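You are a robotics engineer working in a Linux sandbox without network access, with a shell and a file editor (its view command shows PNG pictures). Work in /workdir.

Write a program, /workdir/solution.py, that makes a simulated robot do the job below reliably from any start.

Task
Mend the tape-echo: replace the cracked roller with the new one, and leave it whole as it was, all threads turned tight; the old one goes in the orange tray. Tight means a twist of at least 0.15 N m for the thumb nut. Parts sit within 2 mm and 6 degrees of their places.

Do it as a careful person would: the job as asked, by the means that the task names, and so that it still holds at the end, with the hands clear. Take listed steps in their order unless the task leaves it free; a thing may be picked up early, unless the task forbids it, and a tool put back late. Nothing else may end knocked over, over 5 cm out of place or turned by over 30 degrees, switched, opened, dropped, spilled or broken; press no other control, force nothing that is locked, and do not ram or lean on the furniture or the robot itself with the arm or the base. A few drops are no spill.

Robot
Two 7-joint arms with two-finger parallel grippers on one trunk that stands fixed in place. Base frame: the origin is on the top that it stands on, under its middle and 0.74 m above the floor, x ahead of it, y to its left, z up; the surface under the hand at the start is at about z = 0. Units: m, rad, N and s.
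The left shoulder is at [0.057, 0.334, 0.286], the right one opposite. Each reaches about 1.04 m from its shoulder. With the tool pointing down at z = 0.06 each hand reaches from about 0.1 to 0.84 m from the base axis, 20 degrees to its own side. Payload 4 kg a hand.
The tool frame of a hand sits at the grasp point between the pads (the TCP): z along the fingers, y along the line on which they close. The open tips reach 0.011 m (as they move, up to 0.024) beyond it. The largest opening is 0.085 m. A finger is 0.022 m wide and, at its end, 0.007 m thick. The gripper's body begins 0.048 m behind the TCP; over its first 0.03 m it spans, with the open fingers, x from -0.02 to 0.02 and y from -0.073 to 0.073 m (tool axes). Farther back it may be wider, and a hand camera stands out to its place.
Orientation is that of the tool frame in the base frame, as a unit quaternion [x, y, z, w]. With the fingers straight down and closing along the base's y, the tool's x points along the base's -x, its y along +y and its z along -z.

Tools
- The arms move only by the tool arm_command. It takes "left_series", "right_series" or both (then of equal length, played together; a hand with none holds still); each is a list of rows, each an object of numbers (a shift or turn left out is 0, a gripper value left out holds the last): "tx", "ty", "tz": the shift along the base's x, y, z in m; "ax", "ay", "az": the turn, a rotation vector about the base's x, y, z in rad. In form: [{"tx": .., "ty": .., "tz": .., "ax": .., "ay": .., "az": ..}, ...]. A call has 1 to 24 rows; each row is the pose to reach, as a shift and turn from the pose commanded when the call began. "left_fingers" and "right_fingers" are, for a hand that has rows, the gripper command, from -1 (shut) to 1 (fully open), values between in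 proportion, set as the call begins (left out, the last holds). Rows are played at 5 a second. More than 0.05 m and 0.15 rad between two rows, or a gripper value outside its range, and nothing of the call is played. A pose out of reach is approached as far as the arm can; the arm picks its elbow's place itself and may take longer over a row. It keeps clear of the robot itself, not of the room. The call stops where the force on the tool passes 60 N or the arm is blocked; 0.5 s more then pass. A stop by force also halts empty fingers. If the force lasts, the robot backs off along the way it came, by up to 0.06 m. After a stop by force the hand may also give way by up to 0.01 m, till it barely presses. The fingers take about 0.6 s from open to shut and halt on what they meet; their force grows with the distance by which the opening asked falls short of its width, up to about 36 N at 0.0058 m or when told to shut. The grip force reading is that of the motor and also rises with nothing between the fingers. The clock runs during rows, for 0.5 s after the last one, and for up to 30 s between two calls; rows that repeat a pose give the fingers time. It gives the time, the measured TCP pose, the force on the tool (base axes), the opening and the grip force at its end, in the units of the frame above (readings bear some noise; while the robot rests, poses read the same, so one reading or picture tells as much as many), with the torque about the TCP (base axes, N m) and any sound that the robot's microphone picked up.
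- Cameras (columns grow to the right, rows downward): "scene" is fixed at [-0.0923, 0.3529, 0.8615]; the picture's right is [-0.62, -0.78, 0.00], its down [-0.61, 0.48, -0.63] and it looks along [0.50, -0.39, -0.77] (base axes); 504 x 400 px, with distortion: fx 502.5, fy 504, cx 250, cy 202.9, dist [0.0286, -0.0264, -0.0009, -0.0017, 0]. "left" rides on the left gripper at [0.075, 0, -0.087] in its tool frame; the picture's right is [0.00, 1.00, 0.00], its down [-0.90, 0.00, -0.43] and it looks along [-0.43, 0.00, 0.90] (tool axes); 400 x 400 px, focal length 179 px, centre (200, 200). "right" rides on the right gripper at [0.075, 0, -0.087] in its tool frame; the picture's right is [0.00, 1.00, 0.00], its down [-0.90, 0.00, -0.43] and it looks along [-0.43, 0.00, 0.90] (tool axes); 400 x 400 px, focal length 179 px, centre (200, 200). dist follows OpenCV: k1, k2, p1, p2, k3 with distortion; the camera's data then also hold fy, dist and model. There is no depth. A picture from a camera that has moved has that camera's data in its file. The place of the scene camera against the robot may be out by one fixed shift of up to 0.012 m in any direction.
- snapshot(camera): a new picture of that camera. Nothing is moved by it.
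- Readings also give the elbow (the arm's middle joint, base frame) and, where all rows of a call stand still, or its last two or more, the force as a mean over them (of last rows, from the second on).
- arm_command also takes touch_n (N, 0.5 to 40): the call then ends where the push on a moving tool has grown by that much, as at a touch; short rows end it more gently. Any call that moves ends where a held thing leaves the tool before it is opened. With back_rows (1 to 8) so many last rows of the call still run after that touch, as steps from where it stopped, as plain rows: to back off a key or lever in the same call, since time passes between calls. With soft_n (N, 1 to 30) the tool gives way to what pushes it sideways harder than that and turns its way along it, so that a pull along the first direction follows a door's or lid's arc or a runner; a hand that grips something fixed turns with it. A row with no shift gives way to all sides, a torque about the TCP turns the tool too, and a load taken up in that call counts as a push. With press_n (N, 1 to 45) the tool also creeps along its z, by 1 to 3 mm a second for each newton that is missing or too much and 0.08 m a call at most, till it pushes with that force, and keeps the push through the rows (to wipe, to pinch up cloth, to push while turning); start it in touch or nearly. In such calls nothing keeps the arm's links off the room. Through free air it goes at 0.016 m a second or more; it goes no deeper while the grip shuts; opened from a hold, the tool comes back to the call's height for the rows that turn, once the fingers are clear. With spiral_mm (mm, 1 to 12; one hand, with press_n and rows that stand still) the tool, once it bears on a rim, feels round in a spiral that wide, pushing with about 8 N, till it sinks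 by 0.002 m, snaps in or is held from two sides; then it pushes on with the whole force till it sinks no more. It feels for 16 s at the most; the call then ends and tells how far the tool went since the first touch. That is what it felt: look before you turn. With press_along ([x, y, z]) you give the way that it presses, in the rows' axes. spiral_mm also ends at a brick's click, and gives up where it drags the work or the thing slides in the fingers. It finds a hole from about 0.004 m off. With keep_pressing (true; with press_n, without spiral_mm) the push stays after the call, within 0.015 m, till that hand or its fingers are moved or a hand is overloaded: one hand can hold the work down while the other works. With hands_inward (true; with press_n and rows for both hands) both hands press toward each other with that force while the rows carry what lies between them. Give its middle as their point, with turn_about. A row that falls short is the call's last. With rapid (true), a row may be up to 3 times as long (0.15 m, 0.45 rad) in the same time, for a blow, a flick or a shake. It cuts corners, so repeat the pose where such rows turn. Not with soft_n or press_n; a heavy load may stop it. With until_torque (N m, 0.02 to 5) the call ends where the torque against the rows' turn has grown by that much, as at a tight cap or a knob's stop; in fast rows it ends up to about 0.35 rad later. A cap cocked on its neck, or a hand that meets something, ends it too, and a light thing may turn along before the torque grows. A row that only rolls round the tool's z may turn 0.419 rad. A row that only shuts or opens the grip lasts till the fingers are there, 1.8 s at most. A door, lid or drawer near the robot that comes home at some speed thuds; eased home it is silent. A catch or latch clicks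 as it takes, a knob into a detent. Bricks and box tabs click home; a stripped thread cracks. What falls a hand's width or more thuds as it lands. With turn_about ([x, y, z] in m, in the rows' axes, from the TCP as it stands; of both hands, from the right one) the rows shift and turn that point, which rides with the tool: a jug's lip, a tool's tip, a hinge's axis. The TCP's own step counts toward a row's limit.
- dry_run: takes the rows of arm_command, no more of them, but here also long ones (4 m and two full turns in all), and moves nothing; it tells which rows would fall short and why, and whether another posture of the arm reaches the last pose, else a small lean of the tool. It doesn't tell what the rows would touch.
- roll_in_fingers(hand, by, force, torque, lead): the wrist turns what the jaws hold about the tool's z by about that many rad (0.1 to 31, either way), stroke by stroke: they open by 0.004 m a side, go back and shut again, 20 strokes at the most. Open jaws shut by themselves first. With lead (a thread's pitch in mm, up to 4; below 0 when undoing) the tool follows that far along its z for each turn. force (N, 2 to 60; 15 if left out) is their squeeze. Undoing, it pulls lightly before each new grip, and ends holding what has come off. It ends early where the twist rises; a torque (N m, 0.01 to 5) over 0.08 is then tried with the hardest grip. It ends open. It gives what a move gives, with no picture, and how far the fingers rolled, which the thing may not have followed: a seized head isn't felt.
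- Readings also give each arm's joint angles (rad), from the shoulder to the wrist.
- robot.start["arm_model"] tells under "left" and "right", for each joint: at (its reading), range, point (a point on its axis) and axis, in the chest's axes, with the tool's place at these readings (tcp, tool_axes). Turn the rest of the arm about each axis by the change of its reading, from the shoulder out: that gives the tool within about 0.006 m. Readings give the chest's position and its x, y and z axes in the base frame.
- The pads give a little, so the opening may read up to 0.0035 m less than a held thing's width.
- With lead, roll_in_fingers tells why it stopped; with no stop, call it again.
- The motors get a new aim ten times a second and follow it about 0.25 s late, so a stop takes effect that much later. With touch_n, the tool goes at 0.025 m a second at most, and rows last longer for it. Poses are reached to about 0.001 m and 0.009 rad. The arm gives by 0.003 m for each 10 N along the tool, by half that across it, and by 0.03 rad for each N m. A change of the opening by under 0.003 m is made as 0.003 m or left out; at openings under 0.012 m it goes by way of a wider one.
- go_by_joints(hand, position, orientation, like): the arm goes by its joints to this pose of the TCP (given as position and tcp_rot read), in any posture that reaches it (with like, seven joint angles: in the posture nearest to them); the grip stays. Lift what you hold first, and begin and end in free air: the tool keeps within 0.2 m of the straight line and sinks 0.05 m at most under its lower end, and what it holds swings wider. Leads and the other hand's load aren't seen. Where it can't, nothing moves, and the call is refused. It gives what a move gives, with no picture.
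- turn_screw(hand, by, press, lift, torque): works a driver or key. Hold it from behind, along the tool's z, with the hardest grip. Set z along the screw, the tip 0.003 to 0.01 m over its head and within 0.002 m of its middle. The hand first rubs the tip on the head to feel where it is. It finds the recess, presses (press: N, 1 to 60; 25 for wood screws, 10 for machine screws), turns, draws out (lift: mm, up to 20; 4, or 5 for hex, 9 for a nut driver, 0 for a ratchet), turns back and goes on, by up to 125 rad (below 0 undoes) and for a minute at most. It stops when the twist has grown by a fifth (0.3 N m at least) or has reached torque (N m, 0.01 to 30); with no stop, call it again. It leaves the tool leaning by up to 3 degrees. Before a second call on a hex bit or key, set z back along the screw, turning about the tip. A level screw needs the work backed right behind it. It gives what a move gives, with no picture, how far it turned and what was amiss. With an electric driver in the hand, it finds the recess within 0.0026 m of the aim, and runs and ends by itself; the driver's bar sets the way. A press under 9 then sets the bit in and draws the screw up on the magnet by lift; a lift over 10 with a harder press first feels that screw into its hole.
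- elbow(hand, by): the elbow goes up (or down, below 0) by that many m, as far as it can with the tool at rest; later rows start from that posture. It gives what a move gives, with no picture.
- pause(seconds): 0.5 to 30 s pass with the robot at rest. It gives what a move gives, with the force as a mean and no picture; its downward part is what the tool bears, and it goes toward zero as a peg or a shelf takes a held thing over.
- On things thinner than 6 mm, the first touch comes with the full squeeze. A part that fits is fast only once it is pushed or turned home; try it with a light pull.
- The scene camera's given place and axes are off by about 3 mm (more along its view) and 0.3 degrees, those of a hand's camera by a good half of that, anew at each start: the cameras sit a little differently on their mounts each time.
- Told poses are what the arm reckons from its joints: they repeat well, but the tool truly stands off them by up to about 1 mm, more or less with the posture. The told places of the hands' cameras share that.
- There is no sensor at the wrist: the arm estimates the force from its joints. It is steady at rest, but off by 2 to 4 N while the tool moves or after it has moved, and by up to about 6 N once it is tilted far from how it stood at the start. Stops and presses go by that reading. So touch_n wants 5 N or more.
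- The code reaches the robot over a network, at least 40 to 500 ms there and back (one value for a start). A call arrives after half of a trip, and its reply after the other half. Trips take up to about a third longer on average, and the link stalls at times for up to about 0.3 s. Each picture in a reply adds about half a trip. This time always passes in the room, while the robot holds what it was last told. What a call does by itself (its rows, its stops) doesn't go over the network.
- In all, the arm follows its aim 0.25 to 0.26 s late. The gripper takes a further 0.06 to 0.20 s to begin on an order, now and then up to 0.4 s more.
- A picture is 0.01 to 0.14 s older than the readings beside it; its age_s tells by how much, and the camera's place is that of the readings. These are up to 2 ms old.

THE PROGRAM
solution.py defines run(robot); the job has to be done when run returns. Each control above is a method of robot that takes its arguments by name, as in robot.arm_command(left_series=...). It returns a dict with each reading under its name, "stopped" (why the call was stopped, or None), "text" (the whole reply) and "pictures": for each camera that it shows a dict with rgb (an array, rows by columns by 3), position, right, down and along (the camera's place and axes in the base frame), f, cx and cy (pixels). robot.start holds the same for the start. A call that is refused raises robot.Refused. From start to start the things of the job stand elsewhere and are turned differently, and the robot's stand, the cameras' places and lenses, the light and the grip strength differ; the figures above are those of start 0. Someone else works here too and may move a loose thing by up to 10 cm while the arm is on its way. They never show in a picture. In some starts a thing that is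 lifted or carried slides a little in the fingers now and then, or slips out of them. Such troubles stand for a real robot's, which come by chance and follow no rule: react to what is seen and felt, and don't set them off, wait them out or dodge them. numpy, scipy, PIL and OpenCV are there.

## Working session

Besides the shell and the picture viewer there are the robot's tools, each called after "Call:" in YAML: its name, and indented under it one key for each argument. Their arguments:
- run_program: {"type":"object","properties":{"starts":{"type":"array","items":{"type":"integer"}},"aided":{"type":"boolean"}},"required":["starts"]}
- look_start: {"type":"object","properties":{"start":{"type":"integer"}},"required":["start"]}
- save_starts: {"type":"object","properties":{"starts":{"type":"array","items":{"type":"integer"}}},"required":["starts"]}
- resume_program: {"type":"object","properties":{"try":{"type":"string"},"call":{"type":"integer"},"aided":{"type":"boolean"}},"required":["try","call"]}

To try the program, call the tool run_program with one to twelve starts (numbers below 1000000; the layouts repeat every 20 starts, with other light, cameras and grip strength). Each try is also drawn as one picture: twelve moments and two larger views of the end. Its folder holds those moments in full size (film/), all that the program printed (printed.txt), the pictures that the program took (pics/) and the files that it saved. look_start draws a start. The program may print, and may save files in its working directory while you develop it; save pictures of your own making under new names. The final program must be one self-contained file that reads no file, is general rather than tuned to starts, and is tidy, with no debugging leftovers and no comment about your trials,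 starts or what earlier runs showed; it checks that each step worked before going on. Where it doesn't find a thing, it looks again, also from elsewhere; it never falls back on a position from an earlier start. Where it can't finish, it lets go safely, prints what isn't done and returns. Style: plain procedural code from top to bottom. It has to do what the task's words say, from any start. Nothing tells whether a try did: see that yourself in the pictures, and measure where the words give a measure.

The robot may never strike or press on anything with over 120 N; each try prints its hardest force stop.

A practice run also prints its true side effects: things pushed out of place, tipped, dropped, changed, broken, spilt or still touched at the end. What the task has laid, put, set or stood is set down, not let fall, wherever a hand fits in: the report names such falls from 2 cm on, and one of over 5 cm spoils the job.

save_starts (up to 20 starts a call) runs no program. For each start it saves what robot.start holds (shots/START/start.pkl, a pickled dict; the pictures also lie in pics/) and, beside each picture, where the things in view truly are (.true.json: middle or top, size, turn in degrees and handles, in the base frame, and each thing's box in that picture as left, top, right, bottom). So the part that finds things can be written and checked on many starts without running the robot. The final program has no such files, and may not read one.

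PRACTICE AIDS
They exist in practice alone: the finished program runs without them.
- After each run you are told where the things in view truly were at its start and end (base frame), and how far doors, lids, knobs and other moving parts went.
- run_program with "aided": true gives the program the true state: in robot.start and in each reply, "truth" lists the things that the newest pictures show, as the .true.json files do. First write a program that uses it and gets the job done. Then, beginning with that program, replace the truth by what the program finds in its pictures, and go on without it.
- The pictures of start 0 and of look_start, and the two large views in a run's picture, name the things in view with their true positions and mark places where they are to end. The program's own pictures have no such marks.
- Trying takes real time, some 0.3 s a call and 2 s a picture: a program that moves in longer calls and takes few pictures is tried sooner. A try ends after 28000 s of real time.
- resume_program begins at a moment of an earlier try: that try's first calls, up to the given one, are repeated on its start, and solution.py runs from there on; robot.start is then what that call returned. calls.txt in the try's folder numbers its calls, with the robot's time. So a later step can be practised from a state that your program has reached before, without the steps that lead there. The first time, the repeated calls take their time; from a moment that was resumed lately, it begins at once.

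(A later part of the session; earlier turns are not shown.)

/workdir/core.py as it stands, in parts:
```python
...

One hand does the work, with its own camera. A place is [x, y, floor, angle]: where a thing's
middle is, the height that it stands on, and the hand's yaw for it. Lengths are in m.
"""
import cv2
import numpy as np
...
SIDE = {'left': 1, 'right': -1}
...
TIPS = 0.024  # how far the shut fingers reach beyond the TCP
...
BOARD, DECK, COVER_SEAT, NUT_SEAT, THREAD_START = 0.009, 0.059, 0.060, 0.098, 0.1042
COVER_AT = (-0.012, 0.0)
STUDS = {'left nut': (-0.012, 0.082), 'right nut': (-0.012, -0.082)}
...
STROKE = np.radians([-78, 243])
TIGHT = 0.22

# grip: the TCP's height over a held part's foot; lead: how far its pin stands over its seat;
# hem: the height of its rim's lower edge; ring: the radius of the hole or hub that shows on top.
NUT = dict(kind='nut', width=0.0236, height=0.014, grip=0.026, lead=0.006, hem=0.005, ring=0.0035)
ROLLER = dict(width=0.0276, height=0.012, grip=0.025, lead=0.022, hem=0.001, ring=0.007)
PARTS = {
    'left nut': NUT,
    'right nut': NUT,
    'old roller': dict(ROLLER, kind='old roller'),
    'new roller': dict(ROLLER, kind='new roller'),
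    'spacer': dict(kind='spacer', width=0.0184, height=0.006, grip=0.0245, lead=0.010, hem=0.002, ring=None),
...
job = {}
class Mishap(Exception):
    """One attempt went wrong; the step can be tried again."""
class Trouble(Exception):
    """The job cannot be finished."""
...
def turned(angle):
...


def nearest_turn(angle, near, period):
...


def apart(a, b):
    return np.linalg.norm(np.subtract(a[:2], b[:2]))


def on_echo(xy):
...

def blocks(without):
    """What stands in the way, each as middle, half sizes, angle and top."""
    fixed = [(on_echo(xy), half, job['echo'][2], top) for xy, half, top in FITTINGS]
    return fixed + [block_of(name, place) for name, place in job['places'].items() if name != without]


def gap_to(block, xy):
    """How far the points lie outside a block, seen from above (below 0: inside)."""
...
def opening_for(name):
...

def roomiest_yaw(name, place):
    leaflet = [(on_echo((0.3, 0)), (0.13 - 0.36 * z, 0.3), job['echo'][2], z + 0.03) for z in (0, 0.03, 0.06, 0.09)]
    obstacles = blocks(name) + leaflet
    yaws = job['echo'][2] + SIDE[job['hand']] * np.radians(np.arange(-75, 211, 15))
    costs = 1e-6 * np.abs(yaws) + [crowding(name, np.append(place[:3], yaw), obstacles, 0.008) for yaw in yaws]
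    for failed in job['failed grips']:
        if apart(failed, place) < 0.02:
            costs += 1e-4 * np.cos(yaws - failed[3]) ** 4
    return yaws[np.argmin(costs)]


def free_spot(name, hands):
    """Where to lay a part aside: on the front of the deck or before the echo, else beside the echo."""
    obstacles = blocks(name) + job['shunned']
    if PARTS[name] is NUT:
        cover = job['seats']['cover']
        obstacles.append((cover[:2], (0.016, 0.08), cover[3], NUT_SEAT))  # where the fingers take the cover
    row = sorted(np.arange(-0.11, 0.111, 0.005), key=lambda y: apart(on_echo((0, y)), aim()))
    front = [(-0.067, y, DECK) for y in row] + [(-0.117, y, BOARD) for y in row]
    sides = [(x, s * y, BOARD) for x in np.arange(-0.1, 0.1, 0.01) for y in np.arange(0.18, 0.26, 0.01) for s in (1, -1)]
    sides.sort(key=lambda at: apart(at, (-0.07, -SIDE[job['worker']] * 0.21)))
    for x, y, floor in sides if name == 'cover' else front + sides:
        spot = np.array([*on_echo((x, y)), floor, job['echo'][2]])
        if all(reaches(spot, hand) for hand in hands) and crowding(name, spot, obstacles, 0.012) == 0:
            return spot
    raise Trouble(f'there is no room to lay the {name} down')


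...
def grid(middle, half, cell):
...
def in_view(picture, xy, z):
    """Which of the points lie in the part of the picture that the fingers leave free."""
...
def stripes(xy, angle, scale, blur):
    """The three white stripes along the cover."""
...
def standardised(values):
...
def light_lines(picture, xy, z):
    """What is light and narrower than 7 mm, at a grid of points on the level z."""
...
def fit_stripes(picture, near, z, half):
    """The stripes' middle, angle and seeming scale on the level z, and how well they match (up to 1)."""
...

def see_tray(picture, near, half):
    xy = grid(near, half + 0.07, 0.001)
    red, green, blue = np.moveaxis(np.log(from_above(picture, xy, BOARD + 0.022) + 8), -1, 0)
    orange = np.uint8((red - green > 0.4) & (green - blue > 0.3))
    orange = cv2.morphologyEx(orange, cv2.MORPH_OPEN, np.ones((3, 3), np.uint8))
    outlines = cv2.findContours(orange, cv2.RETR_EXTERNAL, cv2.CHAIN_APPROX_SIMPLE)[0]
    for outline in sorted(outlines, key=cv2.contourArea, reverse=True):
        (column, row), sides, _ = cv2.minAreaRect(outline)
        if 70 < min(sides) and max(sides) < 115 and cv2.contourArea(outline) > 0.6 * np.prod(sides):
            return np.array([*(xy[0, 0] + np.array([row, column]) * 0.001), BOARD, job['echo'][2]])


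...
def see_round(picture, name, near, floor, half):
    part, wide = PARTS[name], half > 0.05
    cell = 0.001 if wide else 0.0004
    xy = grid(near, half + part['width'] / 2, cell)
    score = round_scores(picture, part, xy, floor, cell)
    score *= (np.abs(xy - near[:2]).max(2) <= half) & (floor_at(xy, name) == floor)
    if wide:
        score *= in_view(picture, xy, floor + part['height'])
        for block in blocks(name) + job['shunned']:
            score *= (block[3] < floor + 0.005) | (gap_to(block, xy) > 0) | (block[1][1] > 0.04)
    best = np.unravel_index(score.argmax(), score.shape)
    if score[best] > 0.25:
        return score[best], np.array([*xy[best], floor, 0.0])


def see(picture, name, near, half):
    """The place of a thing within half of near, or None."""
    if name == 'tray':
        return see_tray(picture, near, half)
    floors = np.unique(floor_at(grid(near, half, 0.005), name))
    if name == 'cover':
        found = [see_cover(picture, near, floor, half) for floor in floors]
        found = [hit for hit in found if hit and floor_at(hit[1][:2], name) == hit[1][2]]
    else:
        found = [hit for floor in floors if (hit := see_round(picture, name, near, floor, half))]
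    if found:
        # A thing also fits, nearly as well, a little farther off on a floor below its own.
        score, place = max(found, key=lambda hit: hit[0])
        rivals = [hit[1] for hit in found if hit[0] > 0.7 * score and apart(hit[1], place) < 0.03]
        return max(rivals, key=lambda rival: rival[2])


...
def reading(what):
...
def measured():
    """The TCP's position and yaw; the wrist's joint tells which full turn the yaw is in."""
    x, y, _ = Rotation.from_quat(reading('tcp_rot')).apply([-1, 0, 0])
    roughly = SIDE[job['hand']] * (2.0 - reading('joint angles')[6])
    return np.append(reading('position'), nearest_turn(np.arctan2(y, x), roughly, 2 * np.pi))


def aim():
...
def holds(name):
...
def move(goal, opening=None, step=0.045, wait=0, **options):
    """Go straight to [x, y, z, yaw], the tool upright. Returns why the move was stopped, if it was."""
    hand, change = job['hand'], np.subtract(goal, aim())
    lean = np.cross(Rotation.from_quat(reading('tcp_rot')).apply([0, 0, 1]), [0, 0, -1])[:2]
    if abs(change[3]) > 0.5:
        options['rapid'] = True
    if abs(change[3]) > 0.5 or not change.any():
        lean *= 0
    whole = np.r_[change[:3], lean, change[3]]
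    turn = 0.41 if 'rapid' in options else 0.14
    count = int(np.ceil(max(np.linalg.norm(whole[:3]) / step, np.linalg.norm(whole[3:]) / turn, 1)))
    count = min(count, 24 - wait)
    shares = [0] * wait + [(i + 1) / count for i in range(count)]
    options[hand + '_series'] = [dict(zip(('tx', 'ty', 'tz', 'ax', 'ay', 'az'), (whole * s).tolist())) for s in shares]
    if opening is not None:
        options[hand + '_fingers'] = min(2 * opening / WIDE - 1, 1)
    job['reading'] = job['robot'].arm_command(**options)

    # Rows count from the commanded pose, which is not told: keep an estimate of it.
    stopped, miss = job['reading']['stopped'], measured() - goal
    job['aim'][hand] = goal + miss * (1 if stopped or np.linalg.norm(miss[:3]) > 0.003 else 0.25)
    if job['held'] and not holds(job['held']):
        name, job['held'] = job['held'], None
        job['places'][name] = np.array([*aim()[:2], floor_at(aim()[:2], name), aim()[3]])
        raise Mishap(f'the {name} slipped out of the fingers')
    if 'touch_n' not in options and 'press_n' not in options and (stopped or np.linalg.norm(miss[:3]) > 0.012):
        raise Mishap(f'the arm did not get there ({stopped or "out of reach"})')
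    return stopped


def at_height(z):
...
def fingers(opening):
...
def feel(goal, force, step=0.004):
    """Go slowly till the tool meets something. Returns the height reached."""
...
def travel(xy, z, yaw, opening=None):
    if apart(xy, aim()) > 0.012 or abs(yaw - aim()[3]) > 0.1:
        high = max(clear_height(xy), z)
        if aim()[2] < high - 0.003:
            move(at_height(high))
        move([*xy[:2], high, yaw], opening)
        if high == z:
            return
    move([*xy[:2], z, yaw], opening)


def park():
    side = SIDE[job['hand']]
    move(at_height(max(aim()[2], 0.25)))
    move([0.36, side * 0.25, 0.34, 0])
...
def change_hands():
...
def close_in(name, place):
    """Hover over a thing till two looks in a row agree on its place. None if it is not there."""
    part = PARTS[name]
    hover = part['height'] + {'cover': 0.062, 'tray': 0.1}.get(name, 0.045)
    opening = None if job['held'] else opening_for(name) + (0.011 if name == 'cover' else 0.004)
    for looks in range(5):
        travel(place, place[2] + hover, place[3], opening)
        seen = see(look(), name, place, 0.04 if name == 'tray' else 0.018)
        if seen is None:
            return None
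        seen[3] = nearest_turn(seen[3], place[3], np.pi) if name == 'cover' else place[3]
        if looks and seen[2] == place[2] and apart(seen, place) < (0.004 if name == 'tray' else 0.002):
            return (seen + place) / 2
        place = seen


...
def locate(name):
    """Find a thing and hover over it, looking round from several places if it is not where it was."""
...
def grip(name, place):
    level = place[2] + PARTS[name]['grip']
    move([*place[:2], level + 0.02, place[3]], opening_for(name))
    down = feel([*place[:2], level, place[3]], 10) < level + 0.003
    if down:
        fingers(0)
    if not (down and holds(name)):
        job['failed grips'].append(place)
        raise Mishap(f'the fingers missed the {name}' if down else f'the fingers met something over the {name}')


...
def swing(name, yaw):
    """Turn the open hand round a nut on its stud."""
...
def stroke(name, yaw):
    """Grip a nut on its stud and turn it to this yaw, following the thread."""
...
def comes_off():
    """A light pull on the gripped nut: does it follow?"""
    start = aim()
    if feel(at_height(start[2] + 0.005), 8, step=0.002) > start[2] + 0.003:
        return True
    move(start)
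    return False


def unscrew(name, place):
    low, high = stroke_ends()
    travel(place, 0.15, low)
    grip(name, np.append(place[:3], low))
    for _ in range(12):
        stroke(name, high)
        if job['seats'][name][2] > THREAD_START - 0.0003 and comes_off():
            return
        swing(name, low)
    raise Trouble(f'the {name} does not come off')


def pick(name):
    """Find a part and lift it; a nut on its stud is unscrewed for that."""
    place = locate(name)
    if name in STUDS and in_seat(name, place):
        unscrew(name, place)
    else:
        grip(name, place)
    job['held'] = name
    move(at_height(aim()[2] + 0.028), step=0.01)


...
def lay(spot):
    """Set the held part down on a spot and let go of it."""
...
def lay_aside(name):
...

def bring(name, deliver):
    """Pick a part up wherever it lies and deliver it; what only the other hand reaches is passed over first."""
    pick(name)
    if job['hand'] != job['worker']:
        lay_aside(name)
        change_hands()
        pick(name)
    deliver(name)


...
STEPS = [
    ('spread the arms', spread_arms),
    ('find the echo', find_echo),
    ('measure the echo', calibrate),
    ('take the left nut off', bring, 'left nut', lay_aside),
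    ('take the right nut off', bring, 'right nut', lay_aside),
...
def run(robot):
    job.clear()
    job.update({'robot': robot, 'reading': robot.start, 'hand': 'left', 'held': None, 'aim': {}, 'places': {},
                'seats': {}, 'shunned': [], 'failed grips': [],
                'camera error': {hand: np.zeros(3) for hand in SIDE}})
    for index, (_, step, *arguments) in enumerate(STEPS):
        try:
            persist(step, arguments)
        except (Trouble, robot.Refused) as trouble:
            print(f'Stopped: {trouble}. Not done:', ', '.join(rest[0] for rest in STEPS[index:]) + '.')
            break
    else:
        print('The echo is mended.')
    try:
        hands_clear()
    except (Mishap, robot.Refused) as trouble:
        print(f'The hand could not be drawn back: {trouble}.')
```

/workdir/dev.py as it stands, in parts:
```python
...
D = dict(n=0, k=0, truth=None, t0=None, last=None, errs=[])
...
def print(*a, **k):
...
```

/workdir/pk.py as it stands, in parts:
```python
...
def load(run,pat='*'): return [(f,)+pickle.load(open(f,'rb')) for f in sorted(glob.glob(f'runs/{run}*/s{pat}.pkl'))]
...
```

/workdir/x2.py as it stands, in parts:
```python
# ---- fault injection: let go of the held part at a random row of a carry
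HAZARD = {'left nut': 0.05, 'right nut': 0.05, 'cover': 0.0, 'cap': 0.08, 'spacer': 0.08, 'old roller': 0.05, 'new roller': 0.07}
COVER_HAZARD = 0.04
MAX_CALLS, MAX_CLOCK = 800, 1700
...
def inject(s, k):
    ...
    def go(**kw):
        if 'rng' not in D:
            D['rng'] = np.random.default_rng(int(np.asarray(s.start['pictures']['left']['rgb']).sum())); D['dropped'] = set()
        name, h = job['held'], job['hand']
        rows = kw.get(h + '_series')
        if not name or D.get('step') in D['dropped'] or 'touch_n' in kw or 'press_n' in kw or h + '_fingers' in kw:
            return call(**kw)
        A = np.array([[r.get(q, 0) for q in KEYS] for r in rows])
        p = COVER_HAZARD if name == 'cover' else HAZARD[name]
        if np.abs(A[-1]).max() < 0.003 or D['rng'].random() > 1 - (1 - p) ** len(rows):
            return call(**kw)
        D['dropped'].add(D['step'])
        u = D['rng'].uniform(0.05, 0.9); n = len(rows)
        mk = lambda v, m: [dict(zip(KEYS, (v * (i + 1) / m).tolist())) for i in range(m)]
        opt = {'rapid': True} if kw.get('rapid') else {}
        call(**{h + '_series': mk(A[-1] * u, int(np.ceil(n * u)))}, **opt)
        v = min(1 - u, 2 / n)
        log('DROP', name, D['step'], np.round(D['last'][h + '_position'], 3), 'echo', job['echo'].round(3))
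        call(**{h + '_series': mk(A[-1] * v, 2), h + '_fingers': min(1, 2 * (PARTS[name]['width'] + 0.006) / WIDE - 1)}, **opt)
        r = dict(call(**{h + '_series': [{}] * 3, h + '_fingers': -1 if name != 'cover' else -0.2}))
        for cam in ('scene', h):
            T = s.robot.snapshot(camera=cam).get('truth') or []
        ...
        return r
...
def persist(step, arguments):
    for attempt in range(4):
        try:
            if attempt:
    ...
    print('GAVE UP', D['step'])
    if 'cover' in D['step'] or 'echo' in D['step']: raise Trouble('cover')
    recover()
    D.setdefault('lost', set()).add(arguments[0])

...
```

```bash
cd /workdir; cat > t18.py <<'E'
import glob, pickle, numpy as np, importlib.util, time
from scipy.optimize import least_squares
from scipy.spatial.transform import Rotation
spec = importlib.util.spec_from_file_location('c', 'core.py'); c = importlib.util.module_from_spec(spec); spec.loader.exec_module(c)
globals().update(vars(c))
def fit_askew(picture, near, z, half):
    middle, angle, scale, match0 = fit_stripes(picture, near, z, half)
    eye = picture['position']
    pose = np.array([*(eye + (np.append(middle, z) - eye) / scale), angle, 0, 0])
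    window = np.dstack([grid((0, 0), 0.063, 0.0005)[:, 96:-96], np.zeros((253, 61))])
    for blur in (0.003, 0.002, 0.0018):
        axes = lambda q: (Rotation.from_rotvec([*q[4:], 0]) * Rotation.from_rotvec([0, 0, q[3]])).as_matrix()
        points = pose[:3] + window @ axes(pose).T
        lines = standardised(light_lines(picture, points[..., :2], points[..., 2]))
        def misfit(q):
            rays, origin = (points - eye) @ axes(q), (eye - q[:3]) @ axes(q)
            on_top = origin[:2] - rays[..., :2] * origin[2] / rays[..., 2:]
            return np.append((standardised(stripes(on_top, 0, 1, blur)) - lines).ravel(), 3 * q[4:])
        fit = least_squares(misfit, pose, x_scale=[0.001] * 3 + [0.01, 0.03, 0.03], max_nfev=20)
        pose = fit.x
    return pose, 1 - np.mean(fit.fun ** 2) / 2, match0, scale
n=0
for f in sorted(glob.glob('runs/016_*/s*.pkl')):
    p,T,st=pickle.load(open(f,'rb'))
    if 'cover' not in (st['step'] or ''): continue
    for t in T or []:
        if t['name']=='head cover' and t['tilt']<80 and in_view(p,np.array(t['centre'][:2])[None,None],t['centre'][2]+0.019).all():
            n+=1
            if t['tilt']<3 and n%4: continue
            t0=time.time()
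            out=[fit_askew(p,np.array(t['centre'])+[0.01,-0.005,0],z,0.03) for z in (0.047,0.097,0.13)]
            q,m,m0,sc=max(out,key=lambda o:o[1])
            R=Rotation.from_rotvec([*q[4:],0]); ctr=q[:3]-R.apply([0,0,0.019])
            print(f[14:-4],'tilt',t['tilt'],round(np.degrees(np.hypot(*q[4:]))),'err',((ctr-t['centre'])*1000).round(0),'yaw',t['yaw']%180,round(np.degrees(q[3])%180),'m',[round(o[1],2) for o in out],'level',[(round(o[2],2),round(o[3],2)) for o in out],f'{time.time()-t0:.1f}s')
E
python3 t18.py | sed 's/np.float64//g; s/[()]//g'
```

```text
40/s053 tilt 0 3 err [-0. -1. -1.] yaw 0.0 180 m [0.93, 0.93, 0.1] level [0.99, 1.0, 0.99, 0.66, 0.12, 0.95] 4.3s
41/s016 tilt 0 2 err [ 0. -2. -2.] yaw 90.0 90 m [0.52, 0.95, 0.95] level [0.73, 1.33, 0.99, 1.01, 0.97, 0.78] 4.9s
41/s060 tilt 0 2 err [ 0. -2. -2.] yaw 0.0 0 m [0.94, 0.94, 0.15] level [0.97, 1.0, 0.97, 0.66, 0.18, 0.76] 4.8s
43/s015 tilt 0 2 err [ 1.  1. -1.] yaw 90.0 90 m [0.52, 0.96, 0.96] level [0.72, 1.33, 0.98, 1.01, 0.98, 0.78] 5.0s
43/s049 tilt 0 2 err [ 1. -1. -1.] yaw 1.0 1 m [0.97, 0.97, 0.11] level [0.99, 1.0, 0.98, 0.66, 0.13, 0.93] 4.6s
44/s015 tilt 0 1 err [ 1.  1. -1.] yaw 90.0 90 m [0.49, 0.9, 0.9] level [0.74, 1.35, 0.98, 1.01, 0.97, 0.79] 5.7s
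44/s052 tilt 0 4 err [ 1.  1. -1.] yaw 0.0 180 m [0.91, 0.69, 0.13] level [0.98, 1.0, 0.33, 0.87, 0.09, 0.97] 5.9s
44/s056 tilt 0 7 err [ 2.  0. -0.] yaw 90.0 89 m [0.48, 0.9, 0.9] level [0.73, 1.33, 0.97, 1.01, 0.97, 0.79] 4.5s
46/s021 tilt 0 3 err [ 1.  1. -1.] yaw 90.0 90 m [0.48, 0.88, 0.88] level [0.72, 1.35, 0.97, 1.01, 0.97, 0.78] 4.9s
46/s068 tilt 0 4 err [ 1.  1. -1.] yaw 90.0 90 m [0.46, 0.88, 0.88] level [0.72, 1.35, 0.97, 1.01, 0.96, 0.78] 4.5s
47/s053 tilt 0 3 err [ 1.  1. -1.] yaw 0.0 0 m [0.95, 0.95, 0.14] level [0.98, 1.0, 0.98, 0.66, 0.13, 0.94] 5.1s
47/s054 tilt 22 23 err [-1.  1. -0.] yaw 82.0 82 m [0.97, 0.97, 0.97] level [0.99, 1.22, 0.93, 0.93, 0.94, 0.72] 4.0s
47/s055 tilt 22 6 err [-10.   2.  -1.] yaw 82.0 82 m [0.49, 0.94, 0.94] level [0.73, 1.33, 0.98, 1.04, 0.99, 0.82] 4.6s
47/s056 tilt 22 24 err [-0. -0.  1.] yaw 82.0 82 m [0.52, 0.96, 0.96] level [0.72, 1.27, 0.96, 0.98, 0.96, 0.76] 5.1s
47/s057 tilt 22 25 err [ 0. -0.  2.] yaw 82.0 82 m [0.51, 0.95, 0.95] level [0.72, 1.27, 0.95, 0.99, 0.95, 0.77] 5.1s
47/s058 tilt 9 12 err [ 2.  0. -1.] yaw 85.0 85 m [0.59, 0.93, 0.93] level [0.47, 1.09, 0.96, 1.06, 0.97, 0.82] 4.8s
47/s059 tilt 9 12 err [ 1. -1. -0.] yaw 85.0 85 m [0.59, 0.93, 0.93] level [0.46, 1.09, 0.96, 1.05, 0.97, 0.82] 4.5s
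47/s061 tilt 0 1 err [ 0.  0. -1.] yaw 90.0 90 m [0.55, 0.92, 0.92] level [0.47, 1.11, 0.97, 1.12, 0.97, 0.87] 5.9s
47/s066 tilt 0 3 err [-0.  0. -0.] yaw 90.0 90 m [0.43, 0.95, 0.95] level [0.47, 1.12, 0.99, 1.11, 0.99, 0.88] 4.3s
49/s019 tilt 17 21 err [0. 0. 1.] yaw 75.0 75 m [0.6, 0.95, 0.95] level [0.46, 1.12, 0.98, 1.11, 0.98, 0.88] 4.5s
49/s020 tilt 17 18 err [ 0.  2. -0.] yaw 75.0 75 m [0.6, 0.95, 0.95] level [0.46, 1.13, 0.97, 1.12, 0.97, 0.89] 4.8s
49/s021 tilt 17 12 err [-2.  2.  1.] yaw 75.0 75 m [0.46, 0.95, 0.95] level [0.46, 1.12, 0.98, 1.18, 0.94, 0.92] 4.6s
49/s023 tilt 17 21 err [1. 0. 1.] yaw 75.0 75 m [0.48, 0.95, 0.95] level [0.46, 1.11, 0.98, 1.11, 0.98, 0.88] 4.8s
50/s020 tilt 0 6 err [ 2.  0. -1.] yaw 90.0 90 m [0.5, 0.93, 0.93] level [0.73, 1.35, 0.98, 1.0, 0.97, 0.78] 4.5s
50/s058 tilt 0 8 err [ 3.  0. -0.] yaw 90.0 90 m [0.5, 0.92, 0.92] level [0.73, 1.34, 0.97, 1.0, 0.96, 0.78] 4.5s
51/s017 tilt 28 21 err [4. 6. 0.] yaw 151.0 151 m [0.95, 0.95, 0.95] level [0.93, 1.24, 0.92, 0.96, 0.93, 0.77] 3.8s
51/s018 tilt 28 28 err [ 0. -0.  0.] yaw 151.0 147 m [0.97, 0.97, 0.97] level [0.94, 1.15, 0.95, 0.89, 0.92, 0.7] 3.8s
51/s019 tilt 28 30 err [ 1. -0. -1.] yaw 151.0 149 m [0.51, 0.86, 0.86] level [0.72, 1.38, 0.87, 1.06, 0.83, 0.84] 4.7s
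51/s021 tilt 28 22 err [4. 6. 1.] yaw 151.0 151 m [0.95, 0.95, 0.95] level [0.93, 1.24, 0.92, 0.97, 0.93, 0.77] 3.5s
51/s022 tilt 28 28 err [ 1.  0. -1.] yaw 151.0 147 m [0.32, 0.98, 0.48] level [0.34, 0.8, 0.82, 0.58, 0.47, 0.82] 5.6s
52/s058 tilt 0 3 err [ 1.  0. -0.] yaw 1.0 1 m [0.97, 0.97, 0.11] level [0.98, 1.0, 0.98, 0.67, 0.12, 0.95] 5.1s
53/s058 tilt 0 2 err [ 0.  1. -1.] yaw 1.0 1 m [0.97, 0.97, 0.18] level [0.98, 1.0, 0.97, 0.66, 0.1, 0.96] 5.0s
54/s015 tilt 0 4 err [-2.  0. -0.] yaw 90.0 90 m [0.51, 0.96, 0.96] level [0.72, 1.33, 0.98, 1.01, 0.98, 0.79] 5.2s
54/s058 tilt 0 4 err [ 1. -0. -1.] yaw 91.0 91 m [0.5, 0.94, 0.94] level [0.71, 1.33, 0.97, 1.01, 0.96, 0.78] 5.1s
```

```bash
cd /workdir; cat > ed1.py <<'E'
s = open('core_v2.py').read()
def rep(a, b, n=1):
    global s
    assert s.count(a) == n, (s.count(a), a)
    s = s.replace(a, b)

rep('''One hand does the work, with its own camera. A place is [x, y, floor, angle]: where a thing's
middle is, the height that it stands on, and the hand's yaw for it. Lengths are in m.
''', '''One hand does the work, with its own camera. A place is [x, y, floor, angle]: where a thing's
middle is, the height that it stands on, and the hand's yaw for it. Where a thing or the hand
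leans, two more numbers give that as a rotation vector about x and y. Lengths are in m.
''')
rep('''def apart(a, b):''', '''def axes_of(place):
    """The columns point along a thing, across it and up."""
    lean = np.zeros(3)
    lean[:len(place) - 4] = place[4:]
    return (Rotation.from_rotvec(lean) * Rotation.from_rotvec([0, 0, place[3]])).as_matrix()


def apart(a, b):''')
rep('''def blocks(without):''', '''def blocks(*without):''')
rep('''if name != without]''', '''if name not in without]''')

rep('''def roomiest_yaw(name, place):''', '''def roomiest_yaw(name, place, liked):''')
rep('''1e-6 * np.abs(yaws) +''', '''1e-6 * np.abs(yaws - liked) +''')
rep('''roomiest_yaw(name, place)
''', '''roomiest_yaw(name, place, 0 if last is None else last[3])
''')
rep('''    for x, y, floor in sides if name == 'cover' else front + sides:
        spot = np.array([*on_echo((x, y)), floor, job['echo'][2]])
''', '''    yaw = job['echo'][2] if name == 'cover' else nearest_turn(job['echo'][2], aim()[3], np.pi)
    for x, y, floor in sides if name == 'cover' else front + sides:
        spot = np.array([*on_echo((x, y)), floor, yaw])
''')

rep('''def see_tray(''', '''def fit_slant(picture, pose):
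    """Refine the stripes' pose [x, y, z, angle, lean]. Returns it and how well they match."""
    eye = picture['position']
    window = np.dstack([grid((0, 0), 0.063, 0.0005)[:, 96:-96], np.zeros((253, 61))])

    def misfit(q, points, lines, blur):
        rays, origin = (points - eye) @ axes_of(q), (eye - q[:3]) @ axes_of(q)
        on_top = origin[:2] - rays[..., :2] * origin[2] / rays[..., 2:]
        return np.append(standardised(stripes(on_top, 0, 1, blur)) - lines, 15 * q[4:])

    for blur in (0.003, 0.002, 0.0016):
        points = pose[:3] + window @ axes_of(pose).T
        lines = standardised(light_lines(picture, points[..., :2], points[..., 2]))
        fit = least_squares(misfit, pose, args=(points, lines, blur), x_scale=[1, 1, 1, 10, 30, 30], max_nfev=20)
        pose = fit.x
    return pose, 1 - np.mean(fit.fun ** 2) / 2


def see_askew(picture, near, half):
    """The place of a cover that may lie at any height and slant."""
    fits = {z: fit_stripes(picture, near, z, half) for z in (0.047, 0.097, 0.135)}
    z = max(fits, key=lambda level: fits[level][3])
    (xy, angle, scale, _), eye = fits[z], picture['position']
    pose, match = fit_slant(picture, np.array([*(eye + (np.append(xy, z) - eye) / scale), angle, 0, 0]))
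    if match > 0.8 and 0.03 < pose[2] < 0.16 and np.hypot(*pose[4:]) < 0.8:
        return pose - [0, 0, PARTS['cover']['height'], 0, 0, 0]


def see_tray(''')

rep('''        score *= in_view(picture, xy, floor + part['height'])
        for block in blocks(name) + job['shunned']:
            score *= (block[3] < floor + 0.005) | (gap_to(block, xy) > 0) | (block[1][1] > 0.04)
''', '''        top, eye = floor + part['height'], picture['position']
        score *= in_view(picture, xy, top)
        for block in blocks(name, 'tray') + job['shunned']:
            if block[3] > floor + 0.005:
                sight_line = xy + (eye[:2] - xy) * max(block[3] - top, 0) / (eye[2] - top)
                score *= (gap_to(block, xy) > 0) & (gap_to(block, sight_line) > 0)
''')
rep('''        return see_tray(picture, near, half)
    floors''', '''        return see_tray(picture, near, half)
    if name == 'cover' and name in job['doubtful']:
        return see_askew(picture, near, half + 0.02)
    floors''')

rep('''    x, y, _ = Rotation.from_quat(reading('tcp_rot')).apply([-1, 0, 0])
    roughly''', '''    x, y, _, _ = reading('tcp_rot')
    roughly''')
rep('''nearest_turn(np.arctan2(y, x), roughly, 2 * np.pi))
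''', '''nearest_turn(2 * np.arctan2(-x, y), roughly, 2 * np.pi))


def measured_lean():
    x, y, z = Rotation.from_quat(reading('tcp_rot')).apply([0, 0, -1])
    return np.array([-y, x]) / np.sinc(np.arccos(min(z, 1)) / np.pi)
''')
rep('''    """Go straight to [x, y, z, yaw], the tool upright. Returns why the move was stopped, if it was."""
    hand, change = job['hand'], np.subtract(goal, aim())
    lean = np.cross(Rotation.from_quat(reading('tcp_rot')).apply([0, 0, 1]), [0, 0, -1])[:2]
''', '''    """Go straight to [x, y, z, yaw], upright unless a lean follows. Returns why the move was stopped, if it was."""
    goal, lean = np.array(goal[:4]), np.append(goal[4:], [0, 0])[:2] - measured_lean()
    hand, change = job['hand'], goal - aim()
''')
rep('''        if high == z:
            return
    move([*xy[:2], z, yaw], opening)
''', '''        if high == z:
            return
    if job['held'] or z > aim()[2] - 0.005:
        move([*xy[:2], z, yaw], opening)
    elif move([*xy[:2], z, yaw], opening, step=0.01, touch_n=15):
        job['shunned'].append((xy[:2], (0.005, 0.005), 0, z))
        raise Mishap('the hand met something on its way down')
''')
rep('''        if looks and seen[2] == place[2] and apart(seen, place) < (0.004 if name == 'tray' else 0.002):
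''', '''        if looks and np.linalg.norm(seen[:3] - place[:3]) < (0.004 if name == 'tray' else 0.002):
''')
rep('''    level = place[2] + PARTS[name]['grip']
    move([*place[:2], level + 0.02, place[3]], opening_for(name))
    down = feel([*place[:2], level, place[3]], 10) < level + 0.003
''', '''    point = place[:3] + [0, 0, PARTS[name]['grip']]
    move([*(point + 0.02 * axes_of(place)[:, 2]), *place[3:]], opening_for(name))
    down = feel([*point, *place[3:]], 10) < point[2] + (0.008 if name == 'cover' else 0.003)
''')
rep('''    if feel(at_height(start[2] + 0.005), 8, step=0.002) > start[2] + 0.003:
        return True
''', '''    if not move(at_height(start[2] + 0.005), step=0.002, touch_n=8) or measured()[2] > start[2] + 0.003:
        return True
''')
rep('''    for _ in range(12):
        stroke(name, high)
        if job['seats'][name][2] > THREAD_START - 0.0003 and comes_off():
            return
        swing(name, low)
''', '''    for strokes in range(13):
        if job['seats'][name][2] > THREAD_START - 0.0003 and comes_off():
            return
        if strokes:
            swing(name, low)
        stroke(name, high)
''')
rep('''    move(at_height(aim()[2] + 0.028), step=0.01)
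''', '''    move(at_height(aim()[2] + 0.028 + 0.1 * np.linalg.norm(place[4:])), step=0.01)
''')
rep('''def bring(name, deliver):
    """Pick a part up wherever it lies and deliver it; what only the other hand reaches is passed over first."""
    pick(name)
    if job['hand'] != job['worker']:
        lay_aside(name)
        change_hands()
        pick(name)
    deliver(name)
''', '''def fetch(name):
    """Get a part into the working hand; what only the other hand reaches is passed over."""
    pick(name)
    if job['hand'] != job['worker']:
        lay_aside(name)
        change_hands()
        pick(name)


def upturned(name):
    """Pinch the very top of a nut: is that its narrow hub?"""
    place = locate(name)
    feel([*place[:2], place[2] + NUT['grip'] + 0.009, place[3]], 10)
    fingers(0)
    gap = reading('finger_gap')
    fingers(opening_for(name))
    return 0.008 < gap < 0.018


def leaning(spot, height, tilt, on_pad):
    """The hand's pose, leaning by tilt, that has a point of the pads at a height over the spot."""
    pose = np.array([*spot[:2], spot[2] + height, spot[3], *(tilt * turned(spot[3])[:, 1])])
    pose[:3] += axes_of(pose) @ [-on_pad[0], 0, TIPS - 0.001 - on_pad[1]]
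    return pose


def turn_over(name):
    """On top of the cover, stand the held, upturned nut on its rim and then on its hub."""
    side = SIDE[job['hand']]
    spot = np.array([*on_echo((COVER_AT[0], -side * 0.03)), NUT_SEAT, side * np.pi / 3])
    lay(spot)
    for before, after, on_pad in QUARTER_TURNS:
        move(leaning(spot, before + 0.02, LEAN_BACK, on_pad), opening_for(name))
        feel(leaning(spot, before, LEAN_BACK, on_pad), 7)
        fingers(0)
        if not holds(name):
            raise Mishap(f'the fingers missed the {name}')
        job['held'] = name
        move(leaning(spot, 0.03, LEAN_BACK, on_pad), step=0.01)
        move(leaning(spot, 0.03, LEAN_OVER, on_pad))
        feel(leaning(spot, after - 0.002, LEAN_OVER, on_pad), 7)
        job['held'] = None
        fingers(opening_for(name))
        move(leaning(spot, 0.045, LEAN_OVER, on_pad))
        move(leaning(spot, 0.045, LEAN_BACK, on_pad))
    move(at_height(NUT_SEAT + 0.06))


def set_right(name):
    """After a mishap: lay the cover level, or turn a nut that has come to lie upturned."""
    if name == 'cover':
        fetch(name)
        lay_aside(name)
    elif name in STUDS and upturned(name):
        fetch(name)
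        turn_over(name)
    job['doubtful'].remove(name)


def bring(name, deliver):
    """Pick a part up wherever it lies and deliver it."""
    try:
        if name in job['doubtful']:
            set_right(name)
        fetch(name)
        deliver(name)
    except Mishap:
        job['doubtful'].add(name)
        raise
''')
rep('''TIGHT = 0.22
''', '''TIGHT = 0.22

# To turn a nut over: the height of its rim's middle before and after each quarter turn, and where
# that lies on the pads (sideways, and up from their tips) so that their corners just clear the floor.
QUARTER_TURNS = [(0.0045, 0.0118, (-0.003, 0.0007)), (0.0118, 0.0095, (0.003, 0.005))]
LEAN_BACK, LEAN_OVER = np.radians([-25, 65])
''')
rep("""'failed grips': [],
""", """'failed grips': [], 'doubtful': set(),
""")
open('core.py', 'w').write(s)
E
diff <(cat core_v2.py) core.py && python3 ed1.py && python3 - <<'E'
import importlib.util, numpy as np
spec = importlib.util.spec_from_file_location('c', '/workdir/core.py'); c = importlib.util.module_from_spec(spec); spec.loader.exec_module(c)
spot=np.array([0,0,0,np.pi/3])
for b,a,op in c.QUARTER_TURNS:
    for h,t in((b,c.LEAN_BACK),(a,c.LEAN_OVER)):
        p=c.leaning(spot,h,t,op); A=c.axes_of(p)
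        print(np.round(p,4), 'up',A[:,2].round(2),'corners z',[round((p[:3]+A@[u,0,-0.023])[2]*1000,1) for u in(-.011,.011)],'cam',(p[:3]+A@[-0.075,0,0.087]).round(3))
E
tail -30 mock2.py
```

```text
[-0.0034 -0.0058  0.026   1.0472  0.3779 -0.2182] up [-0.21 -0.37  0.91] corners z [np.float64(0.5), np.float64(9.8)] cam [-0.056 -0.097  0.073]
[ 0.0107  0.0186  0.0185  1.0472 -0.9825  0.5672] up [0.45 0.78 0.42] corners z [np.float64(18.8), np.float64(-1.2)] cam [0.034 0.059 0.123]
[-0.0052 -0.0089  0.0268  1.0472  0.3779 -0.2182] up [-0.21 -0.37  0.91] corners z [np.float64(1.4), np.float64(10.6)] cam [-0.058 -0.1    0.074]
[ 0.0075  0.013   0.0198  1.0472 -0.9825  0.5672] up [0.45 0.78 0.42] corners z [np.float64(20.1), np.float64(0.1)] cam [0.031 0.054 0.125]
                d = np.linalg.norm(p0 + u * (p - p0) + [0, 0, 0.31] - np.array([0.057, 0.334 * sg, 0.286]))
                if not 0.265 < d < 0.71: print('!!!! REACH', s.n, h, p.round(3), round(d, 3), u); break
            s.st[h + '_tcp_rot'] = list((Rot.from_rotvec(A[-1, 3:]) * Rot.from_quat(s.st[h + '_tcp_rot'])).as_quat())
            q = list(s.st[h + '_joint angles']); q[6] = round(q[6] - sg * A[-1, 5], 3); s.st[h + '_joint angles'] = q
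        s.st['clock'] += 0.7 + 0.2 * n
        return s.st
    def go_by_joints(s, hand, position, orientation, like):
        s.st = dict(s.st); s.st[hand + '_position'] = position; s.st[hand + '_tcp_rot'] = orientation; s.st[hand + '_joint angles'] = like; return s.st
    def roll_in_fingers(s, hand, **k):
        s.st = dict(s.st); s.st['stopped'] = 'the twist at the wrist rose to the torque asked for'; s.st['clock'] += 11; s.st[hand + '_finger_gap'] = 0.032
        p = s.st[hand + '_position']; s.st[hand + '_position'] = [p[0], p[1], 0.124]; s.held = None
        for k in s.thread:
            if np.hypot(*(s.P[k][:2] - p[:2])) < 0.003: s.P[k][2] = 0.098
        return s.st
    def snapshot(s, camera):
        p = dict(s.start['pictures'][camera]); R = Rot.from_quat(s.st[camera + '_tcp_rot'])
        p.update(position=np.array(s.st[camera + '_position']) + R.apply([.075, 0, -.087]), right=R.apply([0, 1, 0]), down=R.apply([-.9, 0, -.43]), along=R.apply([-.43, 0, .9]))
        return dict(pictures={camera: p}, stopped=None, text='')
spec = importlib.util.spec_from_file_location('sol', '/workdir/solution.py'); m = importlib.util.module_from_spec(spec); spec.loader.exec_module(m)
os.chdir(tempfile.mkdtemp())
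r = Mock(int(sys.argv[1]))
def see(picture, name, near, half):
    p = r.P[name].copy()
    if np.abs(p[:2] - near[:2]).max() < half: 
        p[2] = m.floor_at(p[:2], name); return p
m._see = see
m.see_cover = lambda *a: (1, r.P['cover'].copy())
m.fit_stripes = lambda p, *a: (r.P['cover'][:2] + p['position'][:2] * 0, np.pi / 2, 1, 1)
m.run(r)
if len(sys.argv) > 2: print(open('log.txt').read())
```

```bash
cd /workdir; python3 - <<'E'
s=open('core.py').read()
a="        job['shunned'].append((xy[:2], (0.005, 0.005), 0, z))\n"
assert a in s
s=s.replace(a,"        job['failed grips'].append(np.array([*xy[:2], z, yaw]))\n")
open('core.py','w').write(s)
x=open('x2.py').read()
x=x.replace("'left nut': 0.05, 'right nut': 0.05","'left nut': 0.12, 'right nut': 0.12").replace("COVER_HAZARD = 0.04","COVER_HAZARD = 0.05").replace("range(4)","range(5)")
x=x.replace("if np.abs(A[-1]).max() < 0.003 or","if np.abs(A[-1]).max() < 0.003 or abs(A[-1,3])+abs(A[-1,4]) > 0.05 or np.hypot(*measured_lean()) > 0.1 or")
x=x.replace("    if 'cover' in D['step'] or 'echo' in D['step']: raise Trouble('cover')\n","    if 'cover' in D['step'] or 'echo' in D['step']: raise Trouble('cover')\n    job['held'] or move(at_height(0.2))\n")
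x+="STEPS[:] = STEPS[:7] + STEPS[13:]\n"
open('x3.py','w').write(x)
E
python3 mk.py && for k in 0 1 3; do python3 mock2.py $k | tail -3; done; python3 mk.py extra=x3.py; grep -n "Trouble" x3.py
```

```text
The echo is mended.
calls 312 clock 496.2999999999991
The echo is mended.
calls 312 clock 499.09999999999906
The echo is mended.
calls 314 clock 497.39999999999907
51:        except Trouble as trouble:
52:            print(f'Trouble: {trouble}.'); break
54:    if 'cover' in D['step'] or 'echo' in D['step']: raise Trouble('cover')
```

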